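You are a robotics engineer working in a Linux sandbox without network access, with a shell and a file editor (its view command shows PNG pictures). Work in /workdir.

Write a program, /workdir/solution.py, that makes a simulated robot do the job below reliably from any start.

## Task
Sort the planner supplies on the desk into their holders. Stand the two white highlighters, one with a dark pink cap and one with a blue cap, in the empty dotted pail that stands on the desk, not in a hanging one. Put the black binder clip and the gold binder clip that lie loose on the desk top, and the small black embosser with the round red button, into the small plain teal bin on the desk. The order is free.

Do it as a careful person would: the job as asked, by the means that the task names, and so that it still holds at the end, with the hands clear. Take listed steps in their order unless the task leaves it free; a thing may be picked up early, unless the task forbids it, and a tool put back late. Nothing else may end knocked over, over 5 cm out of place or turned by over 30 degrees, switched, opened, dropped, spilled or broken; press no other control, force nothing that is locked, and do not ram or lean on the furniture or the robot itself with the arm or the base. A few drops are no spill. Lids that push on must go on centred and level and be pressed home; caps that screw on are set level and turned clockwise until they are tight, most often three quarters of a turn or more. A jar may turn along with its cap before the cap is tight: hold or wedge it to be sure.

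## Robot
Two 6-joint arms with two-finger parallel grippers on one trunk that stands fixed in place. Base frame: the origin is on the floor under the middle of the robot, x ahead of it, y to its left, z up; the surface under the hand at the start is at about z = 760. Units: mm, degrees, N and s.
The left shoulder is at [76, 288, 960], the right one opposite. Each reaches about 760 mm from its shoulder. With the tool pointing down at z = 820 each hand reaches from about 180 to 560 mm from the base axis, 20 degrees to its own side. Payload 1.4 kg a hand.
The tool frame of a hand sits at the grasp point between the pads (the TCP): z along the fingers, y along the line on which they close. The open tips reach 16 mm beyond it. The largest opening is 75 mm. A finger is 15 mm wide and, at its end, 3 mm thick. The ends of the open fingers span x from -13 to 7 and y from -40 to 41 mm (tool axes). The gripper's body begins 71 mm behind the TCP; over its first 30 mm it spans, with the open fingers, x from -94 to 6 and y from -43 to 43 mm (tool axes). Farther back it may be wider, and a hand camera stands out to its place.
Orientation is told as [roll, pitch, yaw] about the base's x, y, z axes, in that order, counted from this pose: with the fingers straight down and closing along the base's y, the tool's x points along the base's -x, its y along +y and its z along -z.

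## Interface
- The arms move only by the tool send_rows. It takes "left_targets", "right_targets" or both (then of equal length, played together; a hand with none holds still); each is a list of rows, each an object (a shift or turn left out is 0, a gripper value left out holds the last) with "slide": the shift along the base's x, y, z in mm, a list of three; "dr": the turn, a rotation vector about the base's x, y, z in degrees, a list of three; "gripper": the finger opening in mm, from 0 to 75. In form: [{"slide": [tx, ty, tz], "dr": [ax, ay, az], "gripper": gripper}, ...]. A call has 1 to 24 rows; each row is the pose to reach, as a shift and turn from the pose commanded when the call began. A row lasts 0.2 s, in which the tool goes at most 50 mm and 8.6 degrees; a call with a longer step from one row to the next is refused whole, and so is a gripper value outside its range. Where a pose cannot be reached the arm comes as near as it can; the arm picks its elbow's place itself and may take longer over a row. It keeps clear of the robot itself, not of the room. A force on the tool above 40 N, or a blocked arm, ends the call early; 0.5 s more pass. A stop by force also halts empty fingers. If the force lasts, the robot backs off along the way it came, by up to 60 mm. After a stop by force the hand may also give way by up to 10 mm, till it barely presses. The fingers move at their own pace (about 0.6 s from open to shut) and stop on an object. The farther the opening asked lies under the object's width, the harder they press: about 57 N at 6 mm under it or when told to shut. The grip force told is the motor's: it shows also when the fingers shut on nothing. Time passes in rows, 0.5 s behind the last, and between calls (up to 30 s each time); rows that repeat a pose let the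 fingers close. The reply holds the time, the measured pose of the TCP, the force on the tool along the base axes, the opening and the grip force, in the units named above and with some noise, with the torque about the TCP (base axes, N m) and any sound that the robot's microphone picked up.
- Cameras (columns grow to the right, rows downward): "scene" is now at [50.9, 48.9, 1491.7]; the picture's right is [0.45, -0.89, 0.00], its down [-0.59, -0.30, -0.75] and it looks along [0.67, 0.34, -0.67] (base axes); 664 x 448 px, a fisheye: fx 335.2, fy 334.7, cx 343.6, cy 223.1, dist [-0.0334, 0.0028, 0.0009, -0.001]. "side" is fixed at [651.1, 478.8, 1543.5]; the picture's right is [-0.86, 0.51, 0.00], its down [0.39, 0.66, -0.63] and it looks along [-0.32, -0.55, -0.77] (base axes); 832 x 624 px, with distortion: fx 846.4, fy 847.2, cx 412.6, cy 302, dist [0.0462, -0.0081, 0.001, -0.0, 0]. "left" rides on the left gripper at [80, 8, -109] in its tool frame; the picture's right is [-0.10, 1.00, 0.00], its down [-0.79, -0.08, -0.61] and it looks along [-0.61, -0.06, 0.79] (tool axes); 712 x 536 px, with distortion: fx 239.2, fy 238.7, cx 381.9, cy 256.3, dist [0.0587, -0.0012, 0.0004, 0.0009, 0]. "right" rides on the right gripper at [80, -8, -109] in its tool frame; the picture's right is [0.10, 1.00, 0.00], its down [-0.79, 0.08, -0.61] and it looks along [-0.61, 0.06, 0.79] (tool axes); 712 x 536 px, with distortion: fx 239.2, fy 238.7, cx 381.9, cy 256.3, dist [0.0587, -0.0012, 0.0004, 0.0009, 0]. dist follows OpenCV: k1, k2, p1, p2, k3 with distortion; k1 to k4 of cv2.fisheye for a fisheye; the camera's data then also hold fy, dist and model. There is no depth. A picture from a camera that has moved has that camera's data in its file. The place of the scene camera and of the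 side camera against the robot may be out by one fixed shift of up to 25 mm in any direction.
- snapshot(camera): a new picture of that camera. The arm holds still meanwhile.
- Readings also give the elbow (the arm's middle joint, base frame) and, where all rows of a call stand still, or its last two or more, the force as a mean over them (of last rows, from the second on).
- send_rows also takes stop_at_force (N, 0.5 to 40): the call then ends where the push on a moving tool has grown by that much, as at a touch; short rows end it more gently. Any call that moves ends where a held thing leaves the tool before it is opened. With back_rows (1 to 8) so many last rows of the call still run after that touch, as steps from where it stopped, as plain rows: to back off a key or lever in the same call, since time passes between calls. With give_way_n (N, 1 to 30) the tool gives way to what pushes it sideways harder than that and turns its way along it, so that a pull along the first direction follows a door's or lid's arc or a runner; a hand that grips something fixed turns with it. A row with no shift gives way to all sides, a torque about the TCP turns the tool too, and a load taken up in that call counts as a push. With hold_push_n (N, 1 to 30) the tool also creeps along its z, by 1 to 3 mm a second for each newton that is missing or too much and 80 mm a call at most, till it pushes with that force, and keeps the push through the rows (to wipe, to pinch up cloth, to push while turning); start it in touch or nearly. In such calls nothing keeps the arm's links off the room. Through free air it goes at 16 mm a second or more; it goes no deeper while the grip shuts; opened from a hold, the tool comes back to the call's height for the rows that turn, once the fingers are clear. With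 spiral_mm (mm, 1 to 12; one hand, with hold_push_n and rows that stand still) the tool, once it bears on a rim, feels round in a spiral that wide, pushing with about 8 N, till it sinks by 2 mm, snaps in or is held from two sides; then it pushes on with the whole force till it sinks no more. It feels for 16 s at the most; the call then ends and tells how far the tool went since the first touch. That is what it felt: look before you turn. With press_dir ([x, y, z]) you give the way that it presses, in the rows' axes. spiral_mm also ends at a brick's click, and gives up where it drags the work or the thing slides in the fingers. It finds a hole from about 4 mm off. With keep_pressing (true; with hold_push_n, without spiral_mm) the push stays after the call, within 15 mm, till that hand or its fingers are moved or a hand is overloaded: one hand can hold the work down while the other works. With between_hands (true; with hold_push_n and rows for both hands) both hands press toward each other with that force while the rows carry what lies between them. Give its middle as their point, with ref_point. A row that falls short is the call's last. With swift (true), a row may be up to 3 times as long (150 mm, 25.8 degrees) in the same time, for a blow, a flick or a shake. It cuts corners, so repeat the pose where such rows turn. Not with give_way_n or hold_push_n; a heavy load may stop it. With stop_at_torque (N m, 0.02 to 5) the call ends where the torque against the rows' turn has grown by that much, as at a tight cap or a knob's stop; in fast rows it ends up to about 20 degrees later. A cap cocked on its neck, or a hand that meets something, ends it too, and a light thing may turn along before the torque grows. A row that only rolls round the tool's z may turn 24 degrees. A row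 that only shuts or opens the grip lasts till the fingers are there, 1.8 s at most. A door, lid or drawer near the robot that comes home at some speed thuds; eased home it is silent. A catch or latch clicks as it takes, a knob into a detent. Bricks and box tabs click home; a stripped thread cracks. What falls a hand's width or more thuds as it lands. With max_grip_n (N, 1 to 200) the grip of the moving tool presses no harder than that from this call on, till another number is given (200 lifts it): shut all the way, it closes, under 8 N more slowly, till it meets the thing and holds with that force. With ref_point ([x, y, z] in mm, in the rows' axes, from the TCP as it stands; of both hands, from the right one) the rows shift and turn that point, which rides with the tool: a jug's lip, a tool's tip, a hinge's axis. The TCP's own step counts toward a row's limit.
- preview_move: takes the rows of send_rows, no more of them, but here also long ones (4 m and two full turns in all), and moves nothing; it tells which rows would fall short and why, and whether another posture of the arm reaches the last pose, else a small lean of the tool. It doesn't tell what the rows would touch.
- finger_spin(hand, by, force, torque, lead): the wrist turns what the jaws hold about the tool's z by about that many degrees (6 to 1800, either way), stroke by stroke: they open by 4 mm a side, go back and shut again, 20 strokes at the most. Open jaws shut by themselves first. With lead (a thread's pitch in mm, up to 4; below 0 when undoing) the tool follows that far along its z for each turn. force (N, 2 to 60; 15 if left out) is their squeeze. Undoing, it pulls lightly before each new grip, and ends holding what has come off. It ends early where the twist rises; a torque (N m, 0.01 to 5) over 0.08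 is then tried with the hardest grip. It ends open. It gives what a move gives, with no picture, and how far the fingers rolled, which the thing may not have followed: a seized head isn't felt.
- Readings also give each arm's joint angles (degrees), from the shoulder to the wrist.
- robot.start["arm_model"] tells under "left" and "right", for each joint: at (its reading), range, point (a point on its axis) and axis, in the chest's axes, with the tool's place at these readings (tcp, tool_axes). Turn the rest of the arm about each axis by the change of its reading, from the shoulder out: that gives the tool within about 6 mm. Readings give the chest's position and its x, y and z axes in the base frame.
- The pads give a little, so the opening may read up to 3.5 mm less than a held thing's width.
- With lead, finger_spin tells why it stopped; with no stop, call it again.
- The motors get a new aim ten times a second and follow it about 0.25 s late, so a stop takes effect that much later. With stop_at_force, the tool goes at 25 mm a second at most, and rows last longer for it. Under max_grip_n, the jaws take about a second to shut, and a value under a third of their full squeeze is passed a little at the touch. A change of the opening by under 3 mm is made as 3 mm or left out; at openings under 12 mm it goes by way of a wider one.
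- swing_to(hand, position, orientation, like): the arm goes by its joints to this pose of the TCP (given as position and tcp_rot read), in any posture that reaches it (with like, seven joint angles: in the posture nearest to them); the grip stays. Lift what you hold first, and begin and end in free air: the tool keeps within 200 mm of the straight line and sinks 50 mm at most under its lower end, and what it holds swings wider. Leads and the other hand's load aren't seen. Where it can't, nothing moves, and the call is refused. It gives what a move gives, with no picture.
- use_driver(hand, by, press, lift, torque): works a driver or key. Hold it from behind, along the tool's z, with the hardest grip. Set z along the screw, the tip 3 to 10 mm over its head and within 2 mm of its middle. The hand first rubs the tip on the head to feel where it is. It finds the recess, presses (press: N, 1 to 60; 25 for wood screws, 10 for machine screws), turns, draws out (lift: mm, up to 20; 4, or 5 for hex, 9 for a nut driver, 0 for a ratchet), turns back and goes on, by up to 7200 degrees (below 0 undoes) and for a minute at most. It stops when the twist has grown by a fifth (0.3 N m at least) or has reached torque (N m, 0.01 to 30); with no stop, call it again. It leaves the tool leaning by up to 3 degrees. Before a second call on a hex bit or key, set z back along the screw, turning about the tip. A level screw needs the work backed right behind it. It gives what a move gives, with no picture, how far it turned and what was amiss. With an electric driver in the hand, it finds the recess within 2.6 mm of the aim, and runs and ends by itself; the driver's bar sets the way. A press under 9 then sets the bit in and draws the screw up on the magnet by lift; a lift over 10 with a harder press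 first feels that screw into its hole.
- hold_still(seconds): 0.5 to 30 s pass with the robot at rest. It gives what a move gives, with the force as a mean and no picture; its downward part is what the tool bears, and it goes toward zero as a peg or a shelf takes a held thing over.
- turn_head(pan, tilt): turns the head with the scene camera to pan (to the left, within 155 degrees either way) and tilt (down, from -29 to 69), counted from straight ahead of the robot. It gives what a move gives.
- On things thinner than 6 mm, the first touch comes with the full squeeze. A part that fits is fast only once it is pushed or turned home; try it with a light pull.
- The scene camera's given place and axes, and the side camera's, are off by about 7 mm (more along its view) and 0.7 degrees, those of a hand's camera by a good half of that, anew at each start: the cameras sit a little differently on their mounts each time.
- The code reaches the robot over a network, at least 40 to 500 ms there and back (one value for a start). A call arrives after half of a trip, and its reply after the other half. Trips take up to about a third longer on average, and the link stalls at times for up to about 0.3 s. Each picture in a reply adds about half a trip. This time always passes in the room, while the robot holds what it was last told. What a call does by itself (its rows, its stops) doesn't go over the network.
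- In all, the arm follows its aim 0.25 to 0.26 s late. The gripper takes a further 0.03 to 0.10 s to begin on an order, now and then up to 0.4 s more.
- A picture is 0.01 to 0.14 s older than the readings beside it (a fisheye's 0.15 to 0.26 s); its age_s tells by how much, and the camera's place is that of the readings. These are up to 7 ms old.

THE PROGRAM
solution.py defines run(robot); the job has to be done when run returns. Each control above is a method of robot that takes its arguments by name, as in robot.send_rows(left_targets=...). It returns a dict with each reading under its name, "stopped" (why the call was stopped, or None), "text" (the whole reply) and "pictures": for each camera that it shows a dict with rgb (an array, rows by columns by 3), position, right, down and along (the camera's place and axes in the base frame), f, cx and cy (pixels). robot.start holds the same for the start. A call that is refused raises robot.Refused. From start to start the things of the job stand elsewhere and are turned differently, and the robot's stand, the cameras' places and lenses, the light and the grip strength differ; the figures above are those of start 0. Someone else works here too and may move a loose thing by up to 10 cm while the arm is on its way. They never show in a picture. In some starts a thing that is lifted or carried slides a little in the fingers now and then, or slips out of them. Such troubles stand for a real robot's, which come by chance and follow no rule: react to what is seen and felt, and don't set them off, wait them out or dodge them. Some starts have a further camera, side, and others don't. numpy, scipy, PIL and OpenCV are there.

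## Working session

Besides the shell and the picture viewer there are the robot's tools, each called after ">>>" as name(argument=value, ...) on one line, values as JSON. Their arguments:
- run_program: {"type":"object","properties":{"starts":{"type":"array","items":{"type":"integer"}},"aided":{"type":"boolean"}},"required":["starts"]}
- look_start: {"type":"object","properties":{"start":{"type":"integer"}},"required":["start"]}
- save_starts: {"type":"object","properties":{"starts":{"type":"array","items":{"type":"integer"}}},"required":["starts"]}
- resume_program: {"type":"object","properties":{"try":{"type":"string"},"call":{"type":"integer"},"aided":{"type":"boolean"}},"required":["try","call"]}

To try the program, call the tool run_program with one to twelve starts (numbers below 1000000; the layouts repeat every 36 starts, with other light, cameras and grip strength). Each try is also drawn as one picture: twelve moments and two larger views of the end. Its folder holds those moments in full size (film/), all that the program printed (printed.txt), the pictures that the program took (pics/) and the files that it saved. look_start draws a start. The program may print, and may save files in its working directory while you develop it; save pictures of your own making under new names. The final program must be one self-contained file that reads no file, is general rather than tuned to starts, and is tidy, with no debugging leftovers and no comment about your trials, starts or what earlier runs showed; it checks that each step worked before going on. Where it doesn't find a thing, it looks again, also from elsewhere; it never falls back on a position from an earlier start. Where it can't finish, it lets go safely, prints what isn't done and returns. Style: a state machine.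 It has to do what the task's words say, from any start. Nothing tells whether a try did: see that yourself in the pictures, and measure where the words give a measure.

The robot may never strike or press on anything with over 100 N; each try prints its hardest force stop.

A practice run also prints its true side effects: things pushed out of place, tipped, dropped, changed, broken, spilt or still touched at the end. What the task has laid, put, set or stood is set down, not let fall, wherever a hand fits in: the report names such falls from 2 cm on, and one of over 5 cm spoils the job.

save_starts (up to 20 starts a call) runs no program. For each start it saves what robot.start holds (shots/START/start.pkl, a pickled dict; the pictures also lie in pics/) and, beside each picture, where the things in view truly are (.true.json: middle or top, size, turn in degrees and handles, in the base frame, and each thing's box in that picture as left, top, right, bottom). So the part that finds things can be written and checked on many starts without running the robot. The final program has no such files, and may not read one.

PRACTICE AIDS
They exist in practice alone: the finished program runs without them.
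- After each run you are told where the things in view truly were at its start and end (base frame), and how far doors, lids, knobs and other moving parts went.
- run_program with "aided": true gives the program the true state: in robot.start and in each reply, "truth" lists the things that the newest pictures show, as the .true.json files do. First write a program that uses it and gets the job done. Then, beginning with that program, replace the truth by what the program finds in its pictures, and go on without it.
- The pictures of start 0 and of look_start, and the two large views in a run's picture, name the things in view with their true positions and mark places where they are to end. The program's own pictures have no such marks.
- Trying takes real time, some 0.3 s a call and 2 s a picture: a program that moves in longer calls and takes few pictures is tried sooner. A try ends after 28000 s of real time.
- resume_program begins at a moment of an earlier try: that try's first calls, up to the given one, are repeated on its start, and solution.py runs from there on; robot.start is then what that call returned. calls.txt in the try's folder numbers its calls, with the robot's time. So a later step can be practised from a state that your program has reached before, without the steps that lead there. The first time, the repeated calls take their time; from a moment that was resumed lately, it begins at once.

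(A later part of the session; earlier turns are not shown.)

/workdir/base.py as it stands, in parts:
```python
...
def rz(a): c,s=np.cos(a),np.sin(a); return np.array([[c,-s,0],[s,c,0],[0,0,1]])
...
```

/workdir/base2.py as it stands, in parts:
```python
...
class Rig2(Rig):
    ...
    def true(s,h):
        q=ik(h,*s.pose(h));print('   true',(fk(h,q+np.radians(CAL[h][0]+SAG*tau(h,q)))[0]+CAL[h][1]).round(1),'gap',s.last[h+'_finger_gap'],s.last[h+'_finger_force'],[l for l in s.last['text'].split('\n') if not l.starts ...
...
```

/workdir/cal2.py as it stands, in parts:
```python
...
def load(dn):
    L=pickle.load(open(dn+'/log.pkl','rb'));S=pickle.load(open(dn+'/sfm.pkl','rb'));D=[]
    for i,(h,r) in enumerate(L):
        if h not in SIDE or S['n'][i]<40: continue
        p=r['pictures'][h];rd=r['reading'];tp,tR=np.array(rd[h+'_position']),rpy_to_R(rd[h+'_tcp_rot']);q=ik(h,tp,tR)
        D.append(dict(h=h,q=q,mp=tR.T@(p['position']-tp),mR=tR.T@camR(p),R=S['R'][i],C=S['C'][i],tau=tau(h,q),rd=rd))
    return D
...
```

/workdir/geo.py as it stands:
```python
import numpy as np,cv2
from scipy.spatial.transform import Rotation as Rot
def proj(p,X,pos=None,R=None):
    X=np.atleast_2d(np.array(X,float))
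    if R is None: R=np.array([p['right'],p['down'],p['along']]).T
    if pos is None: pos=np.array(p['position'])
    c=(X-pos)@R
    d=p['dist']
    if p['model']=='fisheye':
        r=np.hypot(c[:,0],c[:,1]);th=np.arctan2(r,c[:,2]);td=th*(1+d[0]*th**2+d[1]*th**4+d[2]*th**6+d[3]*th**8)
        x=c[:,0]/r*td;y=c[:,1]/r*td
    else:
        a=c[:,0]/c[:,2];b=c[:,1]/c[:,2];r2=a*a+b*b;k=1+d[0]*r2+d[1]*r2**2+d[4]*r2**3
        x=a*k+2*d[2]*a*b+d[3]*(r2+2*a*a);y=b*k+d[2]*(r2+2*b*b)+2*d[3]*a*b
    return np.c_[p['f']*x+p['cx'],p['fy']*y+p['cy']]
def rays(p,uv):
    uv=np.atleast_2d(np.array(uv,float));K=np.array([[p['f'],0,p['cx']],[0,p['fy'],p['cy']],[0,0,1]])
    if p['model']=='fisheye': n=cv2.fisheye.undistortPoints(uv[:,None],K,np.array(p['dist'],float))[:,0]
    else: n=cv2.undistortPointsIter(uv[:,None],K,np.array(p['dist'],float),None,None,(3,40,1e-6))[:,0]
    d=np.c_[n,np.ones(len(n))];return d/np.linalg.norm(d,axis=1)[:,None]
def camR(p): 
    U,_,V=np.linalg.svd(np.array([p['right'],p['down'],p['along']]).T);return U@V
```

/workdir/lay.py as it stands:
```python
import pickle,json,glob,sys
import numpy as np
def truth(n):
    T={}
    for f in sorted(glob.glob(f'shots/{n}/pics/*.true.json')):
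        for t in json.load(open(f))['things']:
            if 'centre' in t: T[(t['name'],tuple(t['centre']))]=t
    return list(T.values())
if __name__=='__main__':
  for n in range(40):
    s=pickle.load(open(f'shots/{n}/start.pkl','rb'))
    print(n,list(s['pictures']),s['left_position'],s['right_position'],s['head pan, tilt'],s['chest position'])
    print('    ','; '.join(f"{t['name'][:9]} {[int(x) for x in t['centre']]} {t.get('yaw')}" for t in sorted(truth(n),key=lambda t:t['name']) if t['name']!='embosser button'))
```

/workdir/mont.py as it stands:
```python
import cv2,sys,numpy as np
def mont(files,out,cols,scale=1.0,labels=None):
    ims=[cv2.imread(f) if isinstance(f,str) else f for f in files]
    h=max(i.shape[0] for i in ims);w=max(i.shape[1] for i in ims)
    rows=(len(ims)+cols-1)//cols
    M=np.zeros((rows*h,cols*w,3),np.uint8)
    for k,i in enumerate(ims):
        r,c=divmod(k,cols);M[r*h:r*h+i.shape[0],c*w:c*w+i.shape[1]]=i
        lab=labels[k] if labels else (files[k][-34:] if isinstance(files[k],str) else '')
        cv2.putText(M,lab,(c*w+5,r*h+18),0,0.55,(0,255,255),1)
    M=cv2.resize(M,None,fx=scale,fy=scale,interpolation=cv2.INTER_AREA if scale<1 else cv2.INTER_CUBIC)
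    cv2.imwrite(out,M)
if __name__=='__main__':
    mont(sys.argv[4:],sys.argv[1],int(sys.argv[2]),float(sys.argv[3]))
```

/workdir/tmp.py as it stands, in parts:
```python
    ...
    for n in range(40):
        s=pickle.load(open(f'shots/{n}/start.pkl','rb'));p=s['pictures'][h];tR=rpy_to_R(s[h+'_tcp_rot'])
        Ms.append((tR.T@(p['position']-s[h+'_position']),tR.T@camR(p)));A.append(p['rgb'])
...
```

View /workdir/start0/pics/000_side.png

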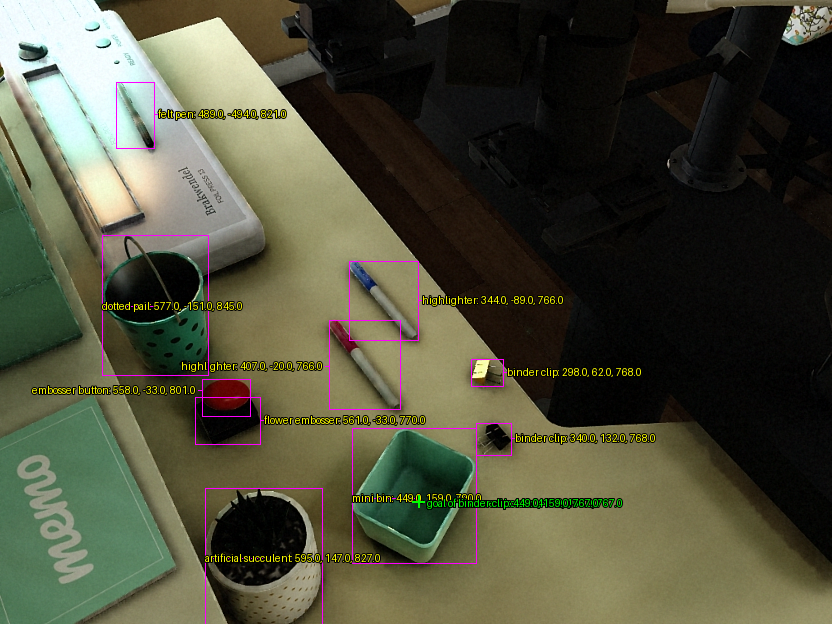

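```bash
cd /workdir; python3 - <<'E'
from lay import *
for n in range(36):
    print(n,'; '.join(f"{t['name'][:9]} {int(t['centre'][0])},{int(t['centre'][1])} {t.get('yaw') and int(t.get('yaw'))}" for t in sorted(truth(n),key=lambda t:t['name']) if t['name']!='embosser button' and 'tape' not in t['name'] and 'succ' not in t['name']))
E
ls runs/005_start16/pics | head -50; cat shape1.py | head -120
```

```text
0 binder cl 340,132 93; binder cl 298,62 -137; dotted pa 577,-151 -82; felt pen 489,-494 -93; flower em 561,-33 179; highlight 407,-20 93; highlight 344,-89 93; mini bin 449,159 -150
1 binder cl 563,67 109; binder cl 503,70 -107; dotted pa 533,-92 112; flower em 655,82 -102; highlight 430,-18 -83; highlight 372,-165 136; mini bin 400,281 35
2 binder cl 419,43 -86; binder cl 355,176 -29; dotted pa 547,-58 -113; felt pen 489,-494 -93; flower em 499,89 -167; foil pres 518,-499 -90; foil pres 472,-677 None; foil pres 472,-727 None; highlight 401,-131 78; highlight 337,-37 -75; memo pad 710,145 -88; mini bin 450,236 89
3 binder cl 367,52 170; binder cl 540,53 32; dotted pa 541,-179 -168; flower em 609,-10 107; highlight 382,-234 -15; highlight 394,-63 154; mini bin 478,169 -5
4 binder cl 515,35 90; binder cl 518,120 57; dotted pa 550,-134 19; flower em 611,-31 83; highlight 405,-1 -146; highlight 385,-199 -14; mini bin 344,206 4
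5 binder cl 609,103 171; binder cl 567,113 -3; felt pen 589,-494 -93; flower em 623,5 46; foil pres 618,-499 -90; highlight 423,-153 145; highlight 454,-5 118; mini bin 433,210 100
6 binder cl 521,68 53; binder cl 461,-73 14; dotted pa 599,-136 28; flower em 602,-16 -111; highlight 377,-116 58; highlight 376,-20 -8; mini bin 470,178 -11
7 binder cl 373,94 -134; binder cl 370,172 -68; felt pen 539,-494 -93; flower em 579,61 93; foil pres 568,-499 -90; foil pres 522,-677 None; foil pres 522,-727 None; highlight 461,-109 94; highlight 396,-46 117; mini bin 460,119 -83
8 binder cl 565,159 -39; binder cl 354,230 -144; chipboard 565,496 -92; felt pen 539,-444 -93; flower em 639,27 125; foil pres 568,-449 -90; foil pres 614,-654 None; foil pres 522,-627 None; foil pres 522,-677 None; highlight 376,-51 47; highlight 404,111 155; mini bin 490,282 -3
9 binder cl 573,34 -16; binder cl 423,4 -2; dotted pa 567,-168 16; flower em 692,2 -106; highlight 570,-37 172; highlight 441,-102 70; mini bin 566,139 -8
10 binder cl 552,-95 -149; binder cl 390,11 -127; dotted pa 671,-118 -5; flower em 661,-2 1; highlight 448,-41 -96; highlight 408,-187 -113; mini bin 427,121 100
11 binder cl 555,77 18; binder cl 389,7 69; dotted pa 531,-36 -168; felt pen 539,-494 -93; flower em 649,15 61; foil pres 568,-499 -90; foil pres 522,-677 None; foil pres 522,-727 None; highlight 437,-176 1; highlight 381,-90 49; mini bin 404,234 102
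12 binder cl 328,-304 -128; binder cl 308,-118 154; clip tray 530,-497 -135; dotted pa 375,-419 -119; flower em 477,-333 -156; highlight 276,-280 -127; highlight 305,-192 -142; highlight 455,-584 -45; label pad 520,-541 -133; mini bin 475,-96 -5; note bloc 576,-417 -135; note hold 575,-416 -135; page flag 502,-523 -140; page flag 502,-523 -140
13 binder cl 491,-12 -166; binder cl 436,89 26; dotted pa 642,-181 121; flower em 619,-35 -48; highlight 514,-158 80; highlight 424,-65 -113; mini bin 573,129 78
14 binder cl 455,176 -177; binder cl 488,61 -11; chipboard 515,446 -92; dotted pa 515,-53 156; flower em 623,76 -90; highlight 367,22 -120; highlight 345,-179 68; memo pad 710,145 -88; mini bin 335,221 145; note bloc 702,62 -90; note hold 701,62 -90
15 binder cl 396,69 24; binder cl 303,-8 -161; dotted pa 494,-197 106; flower em 609,-45 -150; highlight 386,-171 95; highlight 323,-126 83; mini bin 370,179 102
16 binder cl 389,-15 -8; binder cl 371,86 103; dotted pa 553,-124 123; flower em 623,19 -95; highlight 481,58 -103; highlight 397,-150 -72; mini bin 473,223 60
17 binder cl 561,65 -150; binder cl 433,195 -63; dotted pa 657,-92 -153; flower em 649,54 66; highlight 446,-185 -29; highlight 437,-28 99; mini bin 547,233 -95
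18 binder cl 542,109 -107; binder cl 438,105 6; felt pen 539,-494 -93; flower em 642,10 44; foil pres 568,-499 -90; foil pres 522,-727 None; highlight 529,-106 90; highlight 399,-105 -64; mini bin 367,189 10
19 binder cl 536,64 29; binder cl 400,102 -66; dotted pa 532,-48 -64; felt pen 489,-494 -93; flower em 616,62 13; foil pres 518,-499 -90; foil pres 564,-704 None; foil pres 472,-677 None; foil pres 472,-727 None; highlight 431,-74 84; highlight 330,-169 -71; mini bin 340,220 -73
20 binder cl 386,-2 -129; binder cl 453,66 152; dotted pa 541,-63 2; felt pen 489,-544 -93; flower em 623,26 -90; foil pres 518,-549 -90; foil pres 472,-727 None; foil pres 472,-777 None; highlight 530,-197 -26; highlight 301,-76 95; mini bin 356,146 -128
21 binder cl 387,19 -61; binder cl 519,94 134; dotted pa 533,-4 98; flower em 664,99 105; highlight 443,16 87; highlight 392,-129 51; mini bin 497,222 59
22 binder cl 396,61 -68; binder cl 458,31 23; felt pen 589,-494 -93; flower em 710,52 49; foil pres 618,-499 -90; foil pres 572,-677 None; highlight 531,-85 89; highlight 487,-119 -87; mini bin 474,231 177
23 binder cl 576,-45 -96; binder cl 469,56 -143; dotted pa 475,-95 -35; flower em 649,60 -7; highlight 372,-39 89; highlight 410,-203 -3; mini bin 418,201 -65
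24 binder cl 443,83 -40; binder cl 348,177 84; dotted pa 562,-81 -140; felt pen 539,-444 -93; flower em 574,82 -109; foil pres 568,-449 -90; foil pres 614,-654 None; foil pres 522,-627 None; foil pres 522,-677 None; highlight 463,27 -7; highlight 377,-54 -147; mini bin 452,263 86
25 binder cl 460,81 -127; binder cl 468,165 19; dotted pa 615,-96 28; felt pen 539,-444 -93; flower em 618,19 -8; foil pres 568,-449 -90; foil pres 614,-654 None; foil pres 522,-627 None; highlight 506,-84 -88; highlight 409,-48 -103; mini bin 430,275 18
26 binder cl 543,5 -97; binder cl 423,33 -106; dotted pa 610,-139 31; flower em 541,137 -36; highlight 491,-23 93; highlight 417,-111 105; mini bin 415,203 -50
27 binder cl 415,133 -115; binder cl 347,166 59; dotted pa 549,-198 27; flower em 623,-27 46; highlight 360,-123 90; highlight 416,-85 -83; mini bin 519,59 101
28 binder cl 422,95 128; binder cl 398,193 23; dotted pa 584,-59 -105; felt pen 539,-444 -93; flower em 606,61 -48; foil pres 568,-449 -90; foil pres 614,-654 None; foil pres 522,-627 None; foil pres 522,-677 None; highlight 494,-55 -95; highlight 362,-27 -44; mini bin 529,197 -168
29 binder cl 316,87 -128; binder cl 456,26 -150; clip tray 726,-77 -90; dotted pa 496,-194 16; flower em 605,-24 125; highlight 436,-69 158; highlight 334,-194 -32; memo pad 710,95 -88; mini bin 485,137 84; note bloc 702,12 -90; note hold 701,12 -90; page flag 725,-115 -95; page flag 725,-115 -95
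30 binder cl 462,83 115; binder cl 520,74 101; dotted pa 623,-65 179; felt pen 539,-494 -93; flower em 554,152 63; foil pres 568,-499 -90; foil pres 522,-677 None; foil pres 522,-727 None; highlight 483,-45 133; highlight 354,-16 -81; mini bin 377,237 137
31 binder cl 398,-281 54; binder cl 275,-244 112; clear sta 422,-691 -135; clip tray 565,-532 -135; dotted pa 419,-448 -89; flower em 482,-298 -98; highlight 345,-362 55; highlight 261,-323 39; highlight 491,-619 -45; journal c 419,-687 -134; journal c 419,-687 -134; mini bin 465,-74 63; page flag 538,-559 -140; page flag 538,-559 -140
32 binder cl 381,-11 -51; binder cl 532,43 173; dotted pa 566,-169 53; flower em 592,-61 -4; highlight 432,-156 -82; highlight 349,-189 -107; mini bin 391,184 -78
33 binder cl 524,78 153; binder cl 463,50 -78; dotted pa 645,-146 -95; flower em 638,-7 163; highlight 524,-77 -54; highlight 418,-158 -121; mini bin 518,212 128
34 binder cl 349,73 162; binder cl 342,-14 -105; dotted pa 504,-109 -167; flower em 650,57 103; highlight 507,22 8; highlight 352,-202 103; mini bin 393,189 -150
35 binder cl 435,136 8; binder cl 338,228 -157; dotted pa 548,-92 158; flower em 650,27 -66; highlight 516,-4 3; highlight 433,80 4; mini bin 528,254 -91
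000_left.json
000_left.png
000_right.json
000_right.png
000_scene.json
000_scene.png
000_side.json
000_side.png
005_scene.json
005_scene.png
006_side.json
006_side.png
009_left.json
009_left.png
012_left.json
012_left.png
014_left.json
014_left.png
017_left.json
017_left.png
019_left.json
019_left.png
021_left.json
021_left.png
024_left.json
024_left.png
026_left.json
026_left.png
029_left.json
029_left.png
031_left.json
031_left.png
034_left.json
034_left.png
036_left.json
036_left.png
038_left.json
038_left.png
041_left.json
041_left.png
043_left.json
043_left.png
046_left.json
046_left.png
048_left.json
048_left.png
051_left.json
051_left.png
057_right.json
057_right.png
import pickle,sys
from base import *
from geo import *
import cal2,lay
from scipy.optimize import least_squares
from scipy.ndimage import gaussian_filter1d
np.set_printoptions(precision=2,suppress=True,linewidth=200)
rv=cal2.rv
def ring(a,b,r,z,n=32):
    t=(np.arange(n)+.5)*2*np.pi/n;c,s=np.cos(t),np.sin(t)
    return np.c_[np.sign(c)*(a-r)+r*c,np.sign(s)*(b-r)+r*s,np.full(n,z)]
def rod(L):
    return np.vstack([ring(r,r,r,x,16)[:,[2,0,1]] for x,r in L])+[0,0,6.5]
def ell(c,a,y): 
    return np.vstack([ring(np.cos(t),np.cos(t),np.cos(t),np.sin(t)) for t in np.linspace(-1.5,1.5,15)])*a@rz(y/10).T+c
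S0=dict(by=0,byaw=3,fz=0,capx=-21,capr=6.5,cape=4,barr=6,bare=5,bx=3,bz=801,ba=23,bb=16,bc=14,ea=27,eb=22,ez=18,ra=50,rb=42.5,rr=10,rz=60,fa=42,fb=35,fr=8,pr=46.5,pz=110,pf=33,sr=45,sf=42,sz=85,cy0=0,cy1=15,cz=11,cy2=4,cw=12.5)
def parts(name,s):
    if name=='pen': return [(rod([(-67.5,s['cape']),(-63,s['capr']),(s['capx'],s['capr'])]),'cap'),(rod([(s['capx'],s['barr']),(40,s['barr']),(67.5,s['bare'])]),'white')]
    if name=='flower embosser': return [(ell([s['bx'],s['by'],s['bz']-760],[s['ba'],s['bb'],s['bc']],s['byaw']),'red'),(np.vstack([ring(s['ea'],s['eb'],3,z) for z in(0,s['ez'])]),'dark')]
    if name=='mini bin': return [(np.vstack([ring(s['ra'],s['rb'],s['rr'],s['rz']),ring(s['fa'],s['fb'],s['fr'],s['fz'])]),'teal')]
    if name=='dotted pail': return [(np.vstack([ring(*[s['pr']]*3,s['pz']),ring(*[s['pf']]*3,0)]),'teal')]
    if name=='artificial succulent': return [(np.vstack([ring(*[s['sr']]*3,s['sz']),ring(*[s['sf']]*3,0)]),'white')]
    if name=='clip': return [(np.array([[x,y,z] for x in(-s['cw'],s['cw']) for y,z in((s['cy0'],0),(s['cy1'],0),(s['cy1'],1),(s['cy2'],s['cz']))]),'clip')]
W={'teal':[-1,1,0],'red':[1,-1,0],'blue':[-1,0,1],'white':[-.5,-.5,1],'gold':[1,0,-1],'dark':[-.33,-.33,-.33]}
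GM=np.full((536,712),255,np.uint8);cv2.fillPoly(GM,[np.array([[300,210],[335,210],[335,325],[430,325],[430,205],[470,210],[605,340],[605,400],[550,470],[510,536],[270,536],[240,450],[180,380],[185,330]])],0)
def samp(im,q): q=q.astype(np.float32);return cv2.remap(im,q[...,0],q[...,1],cv2.INTER_LINEAR)
def place(t,P): return P@rz(np.radians(t[2])).T+[t[0],t[1],760]
def setup(dn):
    D=cal2.load(dn);sag=np.array([0,.05,.13,.25,.8,.5])
    def res(v):
        o=[]
        for d in D:
            w=v[7:19] if d['h']=='left' else v[19:]
            p,R=fk(d['h'],d['q']+np.radians(w[:6]+sag*d['tau']))
            c=p+R@(d['mp']+w[6:9]);R=R@rv(w[9:12])@d['mR']
            G=rv(v[:3]);o.append(np.r_[(1+v[6]/100)*G@(d['C']-[300,0,1000])+[300,0,1000]+v[3:6]-c,5*Rot.from_matrix(G@d['R']@R.T).as_rotvec(degrees=True)])
        return np.r_[np.ravel(o),v[7:]/np.tile([2]*6+[4]*3+[.4]*3,2)]
    v=least_squares(res,np.zeros(31)).x
    L=pickle.load(open(dn+'/log.pkl','rb'));S=pickle.load(open(dn+'/sfm.pkl','rb'));V=[]
    for i,(h,r) in enumerate(L):
        if h in SIDE and S['n'][i]>=60:
            p=r['pictures'][h];im=p['rgb'].astype(np.float32);hsv=cv2.cvtColor(im,cv2.COLOR_RGB2HSV)
            m=(hsv[...,0]>35)&(hsv[...,0]<80)&(hsv[...,1]>.12)&(hsv[...,1]<.5)&(hsv[...,2]>70)
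            V.append(dict(p=p,R0=S['R'][i],C0=S['C'][i],wb=im/np.median(im[m],0),h=h))
    T=[t for t in lay.truth(int(dn.split('start')[1])) if t['name'] in('highlighter','binder clip','flower embosser','mini bin','dotted pail','artificial succulent')]
    G=dict(V=V,g=v[:7],T=T,X=S['X'][S['pn']>=4],dn=dn,res=res,v=v)
    for t in T:
        t['pose']=np.r_[t['centre'][:2],t['yaw']];t['kind']={'highlighter':'pen','binder clip':'clip'}.get(t['name'],t['name'])
        if t['kind'] in('pen','clip'):
            c=np.median([samp(w['wb'],proj(w['p'],place(t['pose'],parts(t['kind'],S0)[0][0]).mean(0),*cam(w,G['g']))[None])[0,0] for w in V],0)
            t['col']=('red' if c[0]>c[2] else 'blue') if t['kind']=='pen' else ('gold' if c[0]>1.6*c[2] else 'dark')
    return G
def cam(w,v):
    G=rv(v[:3]);return (1+v[6]/100)*(w['C0']-[300,0,1000])@G.T+[300,0,1000]+v[3:6],G@w['R0']
def edges(G,s,win):
    E=[]
    for w in G['V']:
        C,R=cam(w,G['g'])
        for ti,t in enumerate(G['T']):
            for k,(P,col) in enumerate(parts(t['kind'],s)):
                if col in('cap','clip'): col=t['col']
                X=place(t['pose'],P);c=(X-C)@R
                if (c[:,2]<.45*np.linalg.norm(c,axis=1)).any(): continue
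                q=proj(w['p'],X,C,R);h=cv2.convexHull(q.astype(np.float32),returnPoints=False)[:,0];h2=np.roll(h,-1)
                d=q[h2]-q[h];l=np.linalg.norm(d,axis=1);cl=np.r_[0,np.cumsum(l)];a=(np.arange(32)+.5)/32*cl[-1];e=np.searchsorted(cl,a)-1;f=((a-cl[e])/l[e])[:,None]
                n=np.c_[d[e,1],-d[e,0]]/l[e,None];Q=proj(w['p'],X[h[e]]*(1-f)+X[h2[e]]*f,C,R)
                ts=np.arange(-win-1,win+1.01,.25);pts=Q[:,None]+ts[None,:,None]*n[:,None]
                g=-gaussian_filter1d(samp(w['wb'],pts)@W[col],3,axis=1,order=1)*4;b=g.argmax(1)
                ok=(samp(GM,pts).min(1)==255)&(b>3)&(b<len(ts)-4)&(g.max(1)>.04)
                if ok.sum()>5: E.append((w,ti,k,h[e][ok],h2[e][ok],f[ok],(Q+ts[b][:,None]*n)[ok],n[ok]))
    return E
if __name__=='__main__':
    Gs=[setup(f'runs/005_start{n}') for n in(4,11,16)];s=dict(S0);keys=list(s);s0=np.array(list(S0.values()),float)
    for G in Gs:
        O=[]
        for w in G['V']:
            wb=w['wb'];C,R=cam(w,G['g'])
            for t in G['T']:
                if t['kind'] not in('pen','clip','flower embosser'): continue
                X=place(t['pose'],parts(t['kind'],S0)[0][0]);X=(X.min(0)+X.max(0))/2
                if ((X-C)@R)[2]<100: continue
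                q=proj(w['p'],X,C,R)[0]
                for col,m in (('red',(wb[...,0]>2.2*wb[...,1])&(wb[...,0]>.2)),('blue',(wb[...,2]>2.5*wb[...,0])&(wb[...,2]>.3)),('gold',(wb[...,1]>2*wb[...,2])&(wb[...,1]>.3)),('dark',wb.mean(2)<.25)):
                    if (col in('gold','dark'))!=(t['kind']=='clip'): continue
                    n,_,st,c=cv2.connectedComponentsWithStats(m.astype(np.uint8));c=c[(st[:,4]>50)&(st[:,4]<1500)]
                    if len(c) and np.linalg.norm(c-q,axis=1).min()<25: O.append((w,X,c[np.linalg.norm(c-q,axis=1).argmin()]));t.setdefault('cols',[]).append(col)
        for t in G['T']:
            if 'col' in t: t['col']=max(set(t['cols']),key=t['cols'].count)
        G['g']=least_squares(lambda v:np.concatenate([proj(w['p'],X,*cam(w,v))[0]-q for w,X,q in O]),G['g'],loss='soft_l1').x;print(G['g']-G['v'][:7])
    for win in(5,4,2.5,2):
        Es=[edges(G,s,win) for G in Gs]
        def res(v,split=False):
            s=dict(zip(keys,v[21:]));o=[];lab=[]
            for i,(G,E) in enumerate(zip(Gs,Es)):
                Ps=[[place(t['pose'],P) for P,_ in parts(t['kind'],s)] for t in G['T']];cs={id(w):cam(w,v[7*i:7*i+7]) for w in G['V']}
                for w,ti,k,a,b,f,Q,n in E:
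                    X=Ps[ti][k];o.append(((proj(w['p'],X[a]*(1-f)+X[b]*f,*cs[id(w)])-Q)*n).sum(1));lab+=[G['T'][ti]['kind']+str(k)+G['T'][ti].get('col','')]*len(f)
            if split: return np.concatenate(o),np.array(lab)
            return np.r_[np.concatenate(o),(v[21:]-s0)/5]
        r=least_squares(res,np.r_[np.concatenate([G['g'] for G in Gs]),list(s.values())],loss='cauchy',f_scale=win/4,max_nfev=12)
        for i,G in enumerate(Gs): G['g']=r.x[7*i:7*i+7];print(G['g']-G['v'][:7])
        s=dict(zip(keys,r.x[21:].round(1).tolist()))
    print(s);o,lab=res(r.x,True);print({str(l):round(float(np.median(abs(o[lab==l]))),2) for l in set(lab)})
    for G in Gs:
        for w in G['V']: w['C'],w['R']=cam(w,G['g']);del w['wb']
        G['X']=cam({'C0':G['X'],'R0':np.eye(3)},G['g'])[0]
        f=G.pop('res');r=least_squares(lambda x:f(np.r_[G['g'],x]),G['v'][7:]);G['cal']=r.x.reshape(2,12);print(G['cal'].round(2).tolist(),r.fun[:-24].reshape(-1,6).std(0)/[1,1,1,5,5,5])
    pickle.dump((Gs,s),open('shape1.pkl','wb'))
```

```bash
cd /workdir; python3 mont.py v/a.png 2 1 runs/005_start16/pics/005_scene.png runs/005_start11/pics/005_scene.png runs/005_start4/pics/005_scene.png shots/12/pics/000_scene.png; ls runs/007_start16/pics/*.png; python3 - <<'E'
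import glob
from mont import mont
L=sorted(glob.glob('runs/007_start16/pics/*.png'))[4:]
mont(L,'v/b.png',4,.6)
E
```

```text
runs/007_start16/pics/000_left.png
runs/007_start16/pics/000_right.png
runs/007_start16/pics/000_scene.png
runs/007_start16/pics/000_side.png
runs/007_start16/pics/009_right.png
runs/007_start16/pics/010_left.png
runs/007_start16/pics/012_right.png
runs/007_start16/pics/013_left.png
runs/007_start16/pics/016_right.png
runs/007_start16/pics/017_left.png
runs/007_start16/pics/024_left.png
runs/007_start16/pics/030_left.png
runs/007_start16/pics/032_left.png
runs/007_start16/pics/034_left.png
runs/007_start16/pics/035_side.png
runs/007_start16/pics/040_left.png
runs/007_start16/pics/043_side.png
runs/007_start16/pics/045_left.png
runs/007_start16/pics/047_left.png
runs/007_start16/pics/052_left.png
runs/007_start16/pics/056_left.png
runs/007_start16/pics/062_left.png
runs/007_start16/pics/064_side.png
runs/007_start16/pics/066_left.png
runs/007_start16/pics/069_left.png
runs/007_start16/pics/078_right.png
runs/007_start16/pics/086_right.png
runs/007_start16/pics/089_right.png
runs/007_start16/pics/094_right.png
runs/007_start16/pics/095_side.png
runs/007_start16/pics/096_scene.png
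runs/007_start16/pics/098_right.png
runs/007_start16/pics/099_side.png
runs/007_start16/pics/101_right.png
runs/007_start16/pics/104_side.png
runs/007_start16/pics/106_scene.png
```

View /workdir/v/a.png

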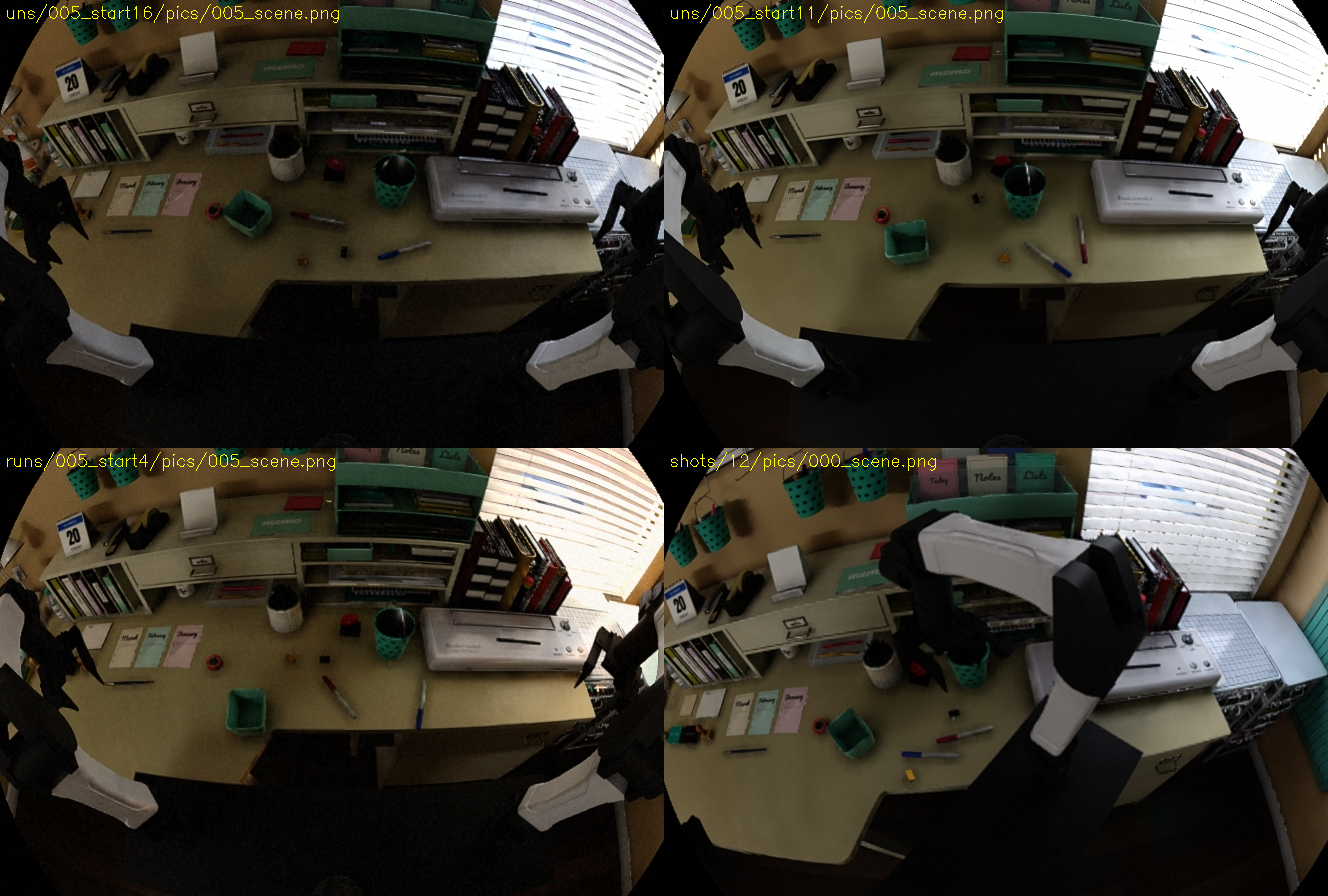

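View /workdir/v/b.png

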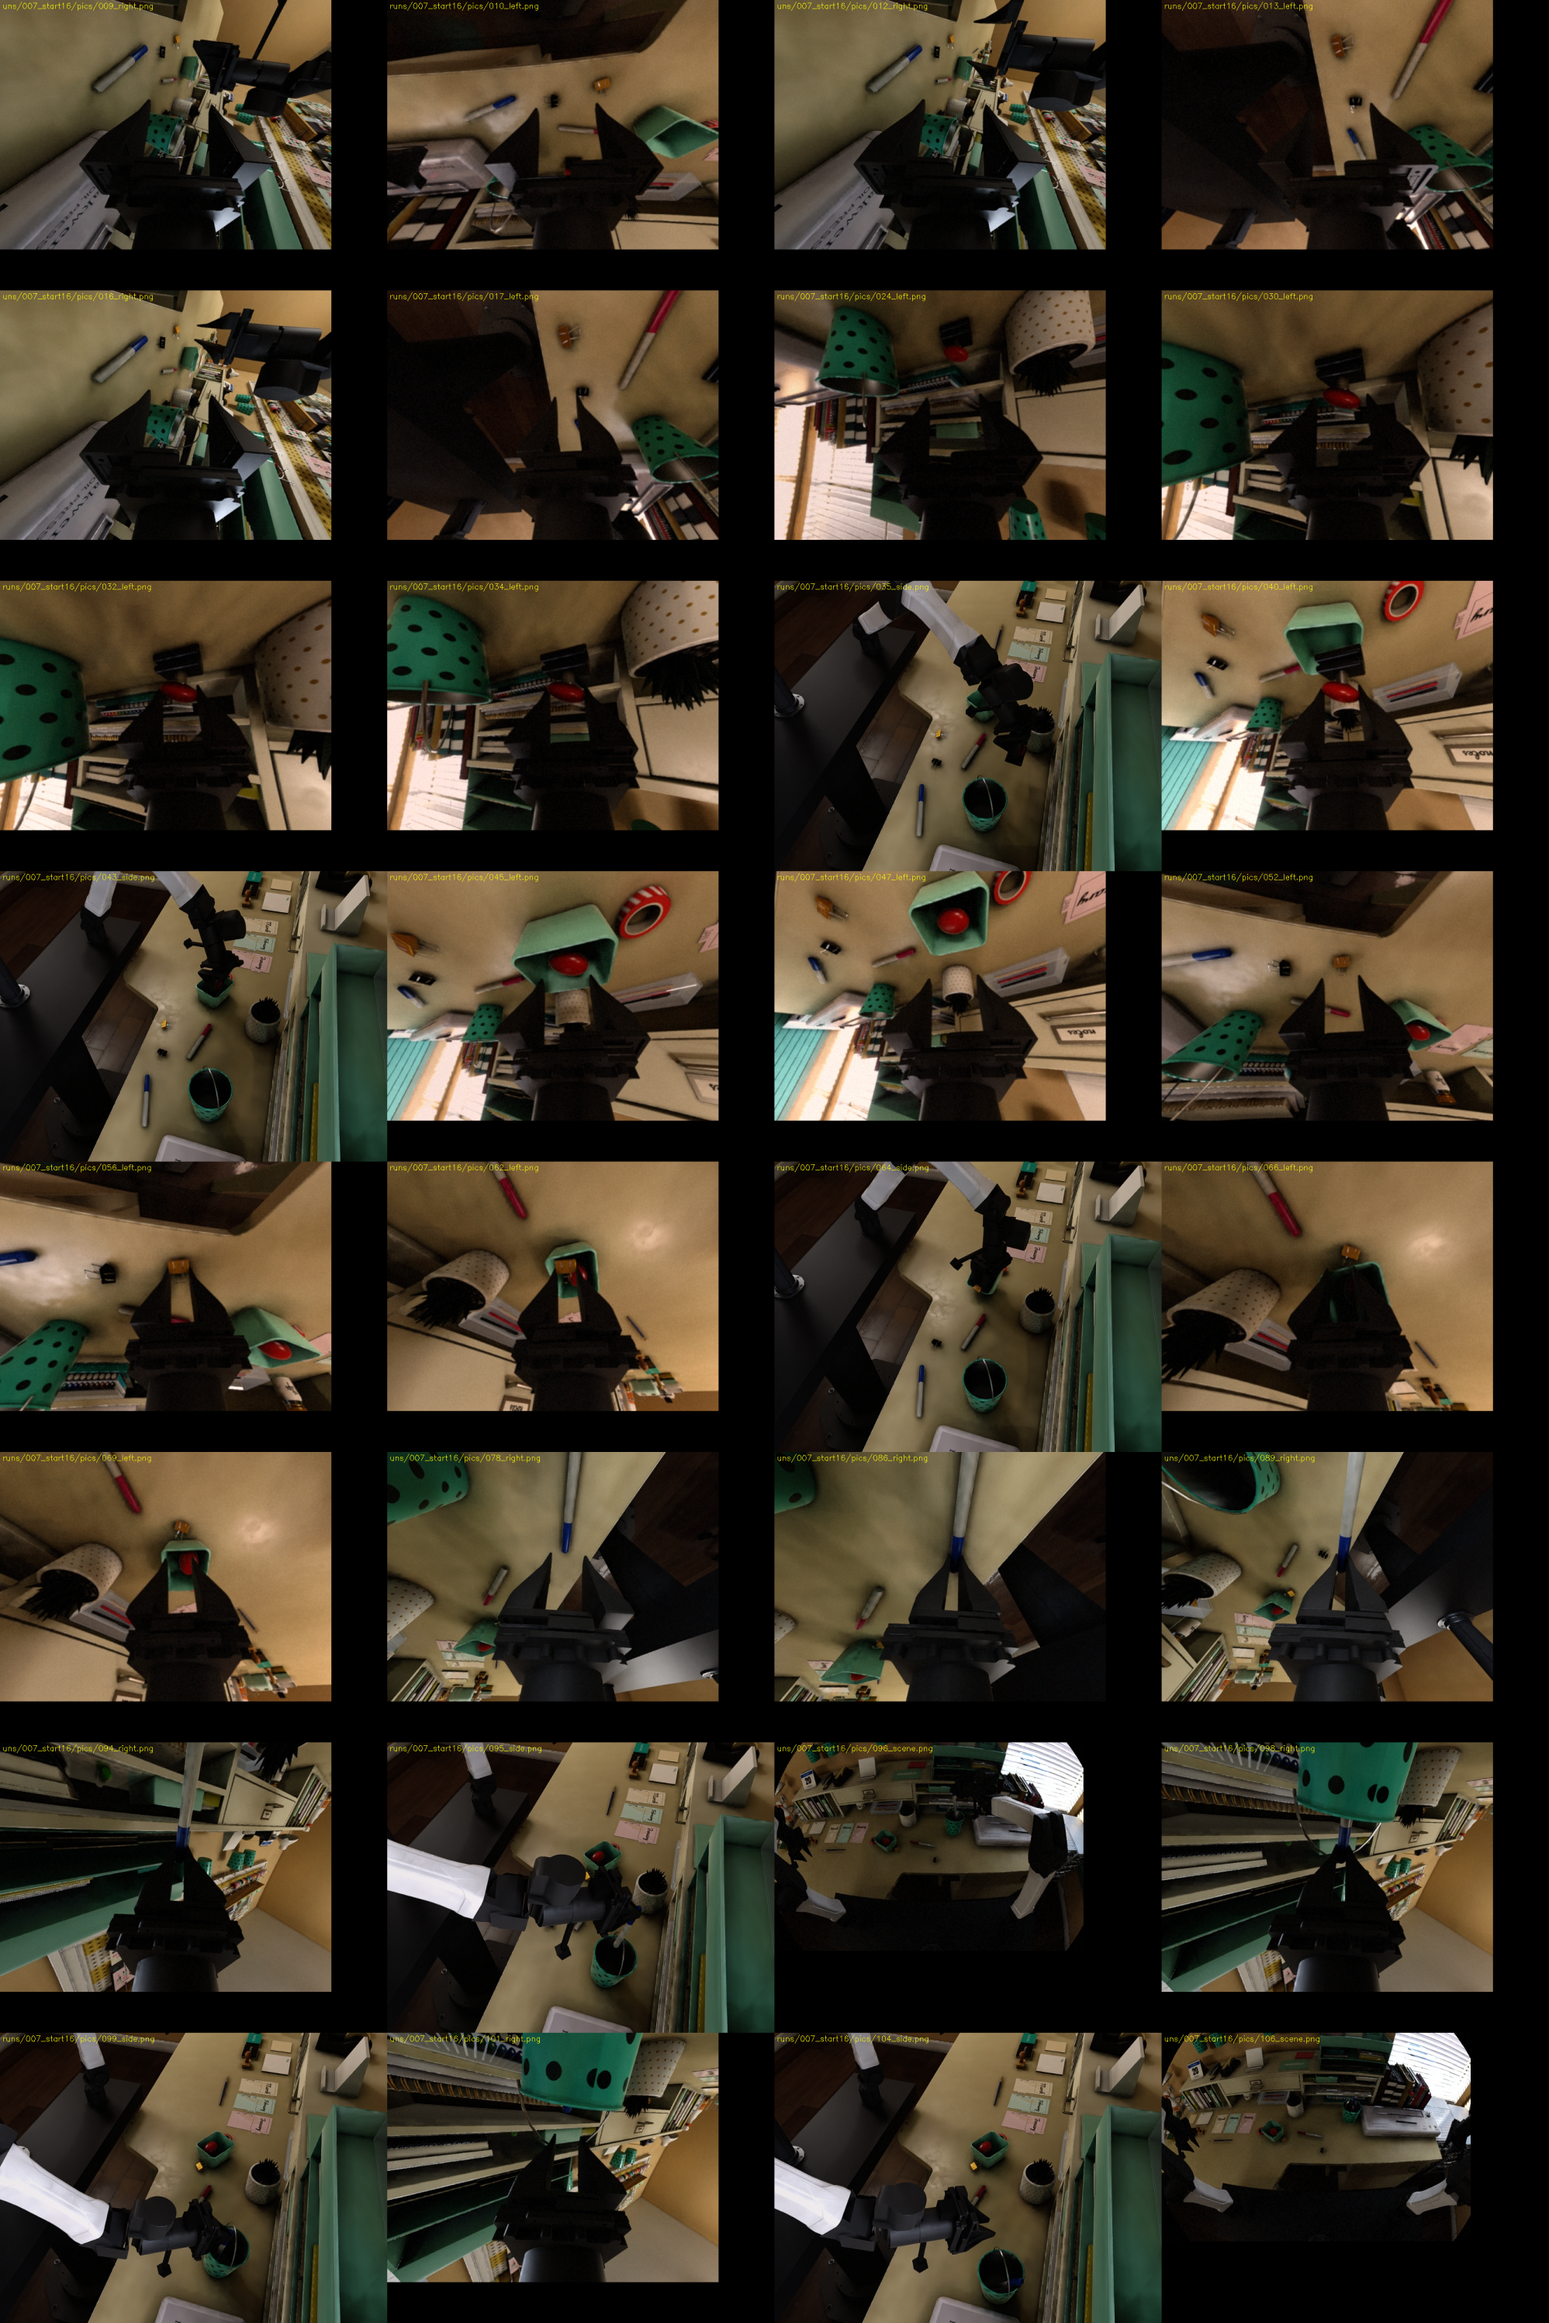

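```bash
cd /workdir
cat > col.py <<'E'
import pickle,json,numpy as np,cv2
from geo import *
from base import rz
import itertools
S={}
P={'highlighter':[('cap',[(x,0,8) for x in(-55,-45,-35)]),('white',[(x,0,8) for x in(0,20,40)])],
'binder clip':[('clip',[(x,6,6) for x in(-6,0,6)])],
'flower embosser':[('red',[(4,0,44),(10,0,44),(-4,0,44)])],
'mini bin':[('bin',[(x,y,50) for x in(-40,0,40) for y in(-33,33)])],
'dotted pail':[('pail',[(x,y,10) for x in(-15,0,15) for y in(-15,0,15)]),('mouth',[(x,y,108) for x in(-25,0,25) for y in(-25,0,25)])],
'artificial succulent':[('pot',[(x,y,10) for x in(-15,0,15) for y in(-15,0,15)])]}
for n in range(40):
    s=pickle.load(open(f'shots/{n}/start.pkl','rb'))
    for c,p in s['pictures'].items():
        if c=='side': continue
        im=cv2.GaussianBlur(p['rgb'].astype(np.float32),(0,0),.7);hsv=cv2.cvtColor(im,cv2.COLOR_RGB2HSV)
        g=np.array([(x,y,760) for x in range(380,600,10) for y in range(-250,250,10)]);q=proj(p,g).round().astype(int)
        ok=(q[:,0]>0)&(q[:,1]>0)&(q[:,0]<im.shape[1])&(q[:,1]<im.shape[0]);v=im[q[ok,1],q[ok,0]];v=v[v.mean(1)>45]
        if len(v)<30: continue
        d=np.median(v,0);wb=im/d
        f=lambda v:np.c_[np.log((v[:,0]+.06)/(v[:,1]+.06)),np.log((v[:,2]+.06)/(v[:,1]+.06)),v.mean(1)]
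        S.setdefault('desk',[]).extend(f(v[::40]/d));S.setdefault('raw',[]).append(d)
        for t in json.load(open(f'shots/{n}/pics/000_{c}.true.json'))['things']:
            if t['name'] not in P or 'centre' not in t or t['centre'][2]>850: continue
            R=rz(np.radians(t['yaw']));box=np.array(list(itertools.product(*[(-a/2,a/2) for a in t['size']])))@R.T+t['centre'];q=proj(p,box)
            b=np.array(t['box']).reshape(2,2)
            if b.min()<2 or b[1,0]>im.shape[1]-3 or b[1,1]>im.shape[0]-3: continue
            off=b.mean(0)-(q.min(0)+q.max(0))/2
            for k,pts in P[t['name']]:
                q=(proj(p,np.array(pts)@R.T+[*t['centre'][:2],760])+off).round().astype(int)
                try: S.setdefault(k,[]).append(np.median(f(wb[q[:,1],q[:,0]]),0))
                except IndexError: pass
print(np.percentile(S.pop('raw'),[0,10,50,90,100],axis=0))
img=np.full((700,1400,3),255,np.uint8)
col=dict(desk=(0,200,200),cap=(200,0,200),white=(150,150,150),clip=(0,100,255),red=(0,0,255),bin=(0,220,0),pail=(0,110,0),mouth=(0,0,0),pot=(255,120,0))
for a in np.arange(-2,2.6,.5):
    cv2.line(img,(int(330+a*140),0),(int(330+a*140),700),(220,220,220) if a else (0,0,0));cv2.line(img,(0,int(350-a*160)),(1400,int(350-a*160)),(220,220,220) if a else (0,0,0))
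for a in np.arange(0,1.7,.2): cv2.line(img,(int(740+a*400),0),(int(740+a*400),700),(220,220,220))
for i,(k,v) in enumerate(S.items()):
    cv2.putText(img,k,(5,20+20*i),0,.6,col[k],2)
    for a in v: cv2.circle(img,(int(330+a[0]*140),int(350-a[1]*160)),2,col[k],-1);cv2.circle(img,(int(740+a[2]*400),int(350-a[1]*160)),2,col[k],-1)
cv2.imwrite('v/a.png',img)
E
python3 col.py
```

```text
Traceback (most recent call last):
  File "/workdir/col.py", line 26, in <module>
    b=np.array(t['box']).reshape(2,2)
               ~^^^^^^^
KeyError: 'box'
```

View /workdir/v/a.png

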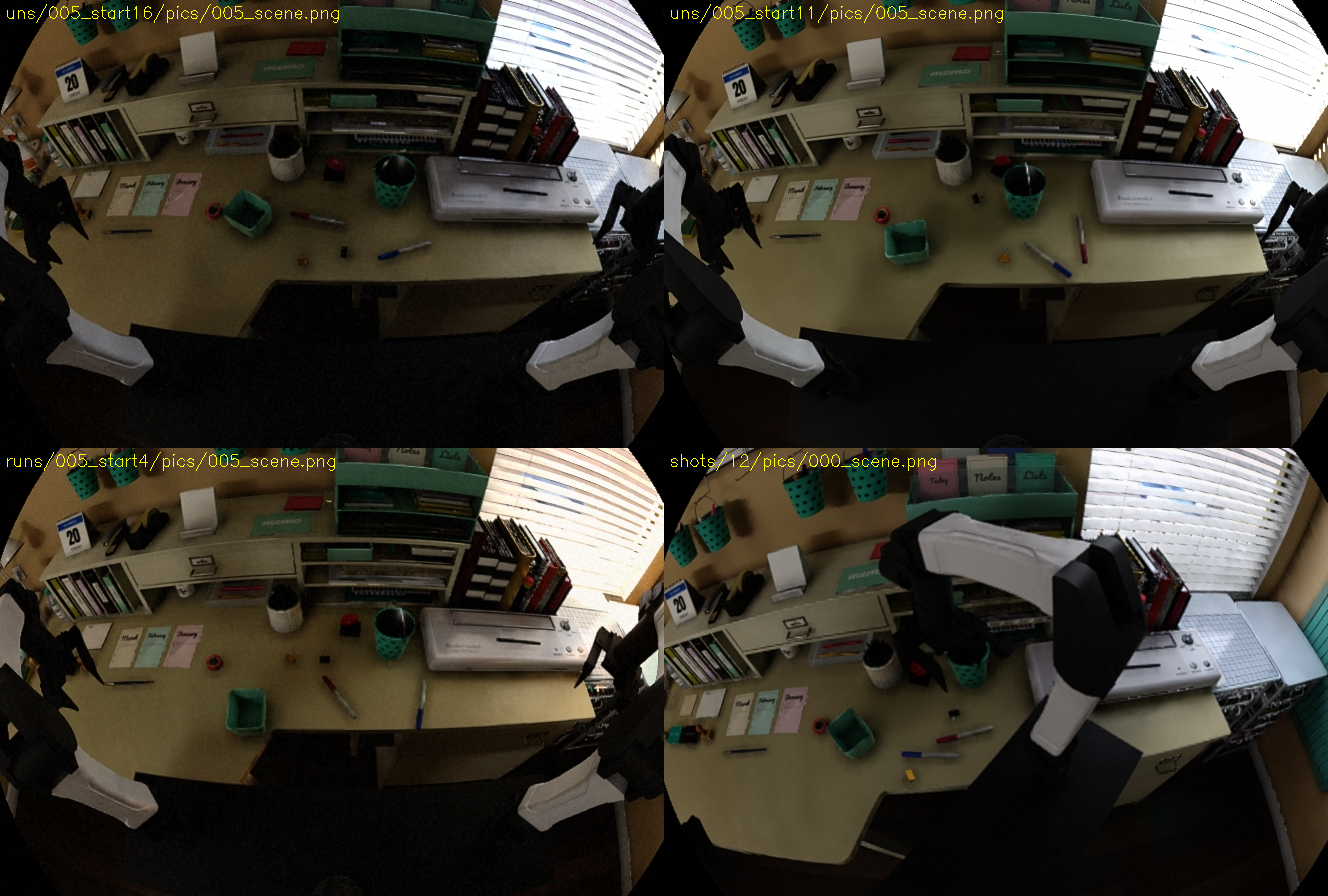

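```bash
cd /workdir; python3 -c "
import json;print(json.load(open('shots/0/pics/000_scene.true.json'))['things'][0])"; K=$(python3 -c "
import json;print([k for k in json.load(open('shots/0/pics/000_scene.true.json'))['things'][0] if 'box' in k or 'pic' in k][0])"); sed -i "s/t\['box'\]/t['$K']/" col.py; python3 col.py
```

```text
{'name': 'highlighter', 'centre': [407.0, -20.0, 766.0], 'size': [135.0, 13.0, 13.0], 'yaw': 93.0, 'tilt': 0, 'foot_top_z': [760.0, 773.0], 'box': [412, 360, 472, 391]}Traceback (most recent call last):
  File "/workdir/col.py", line 26, in <module>
    b=np.array(t['box']).reshape(2,2)
               ~^^^^^^^
KeyError: 'box'
```

```bash
cd /workdir; sed -i "s/or 'centre' not in t or/or 'centre' not in t or 'box' not in t or/" col.py; python3 col.py
```

```text
[[ 61.07418442  52.22514343  31.36124229]
 [ 71.82164536  67.14319992  41.84360695]
 [106.83646774  97.62662506  65.86010742]
 [146.92950287 136.02991943  96.96986313]
 [193.36499023 179.34524536 134.53520203]]
```

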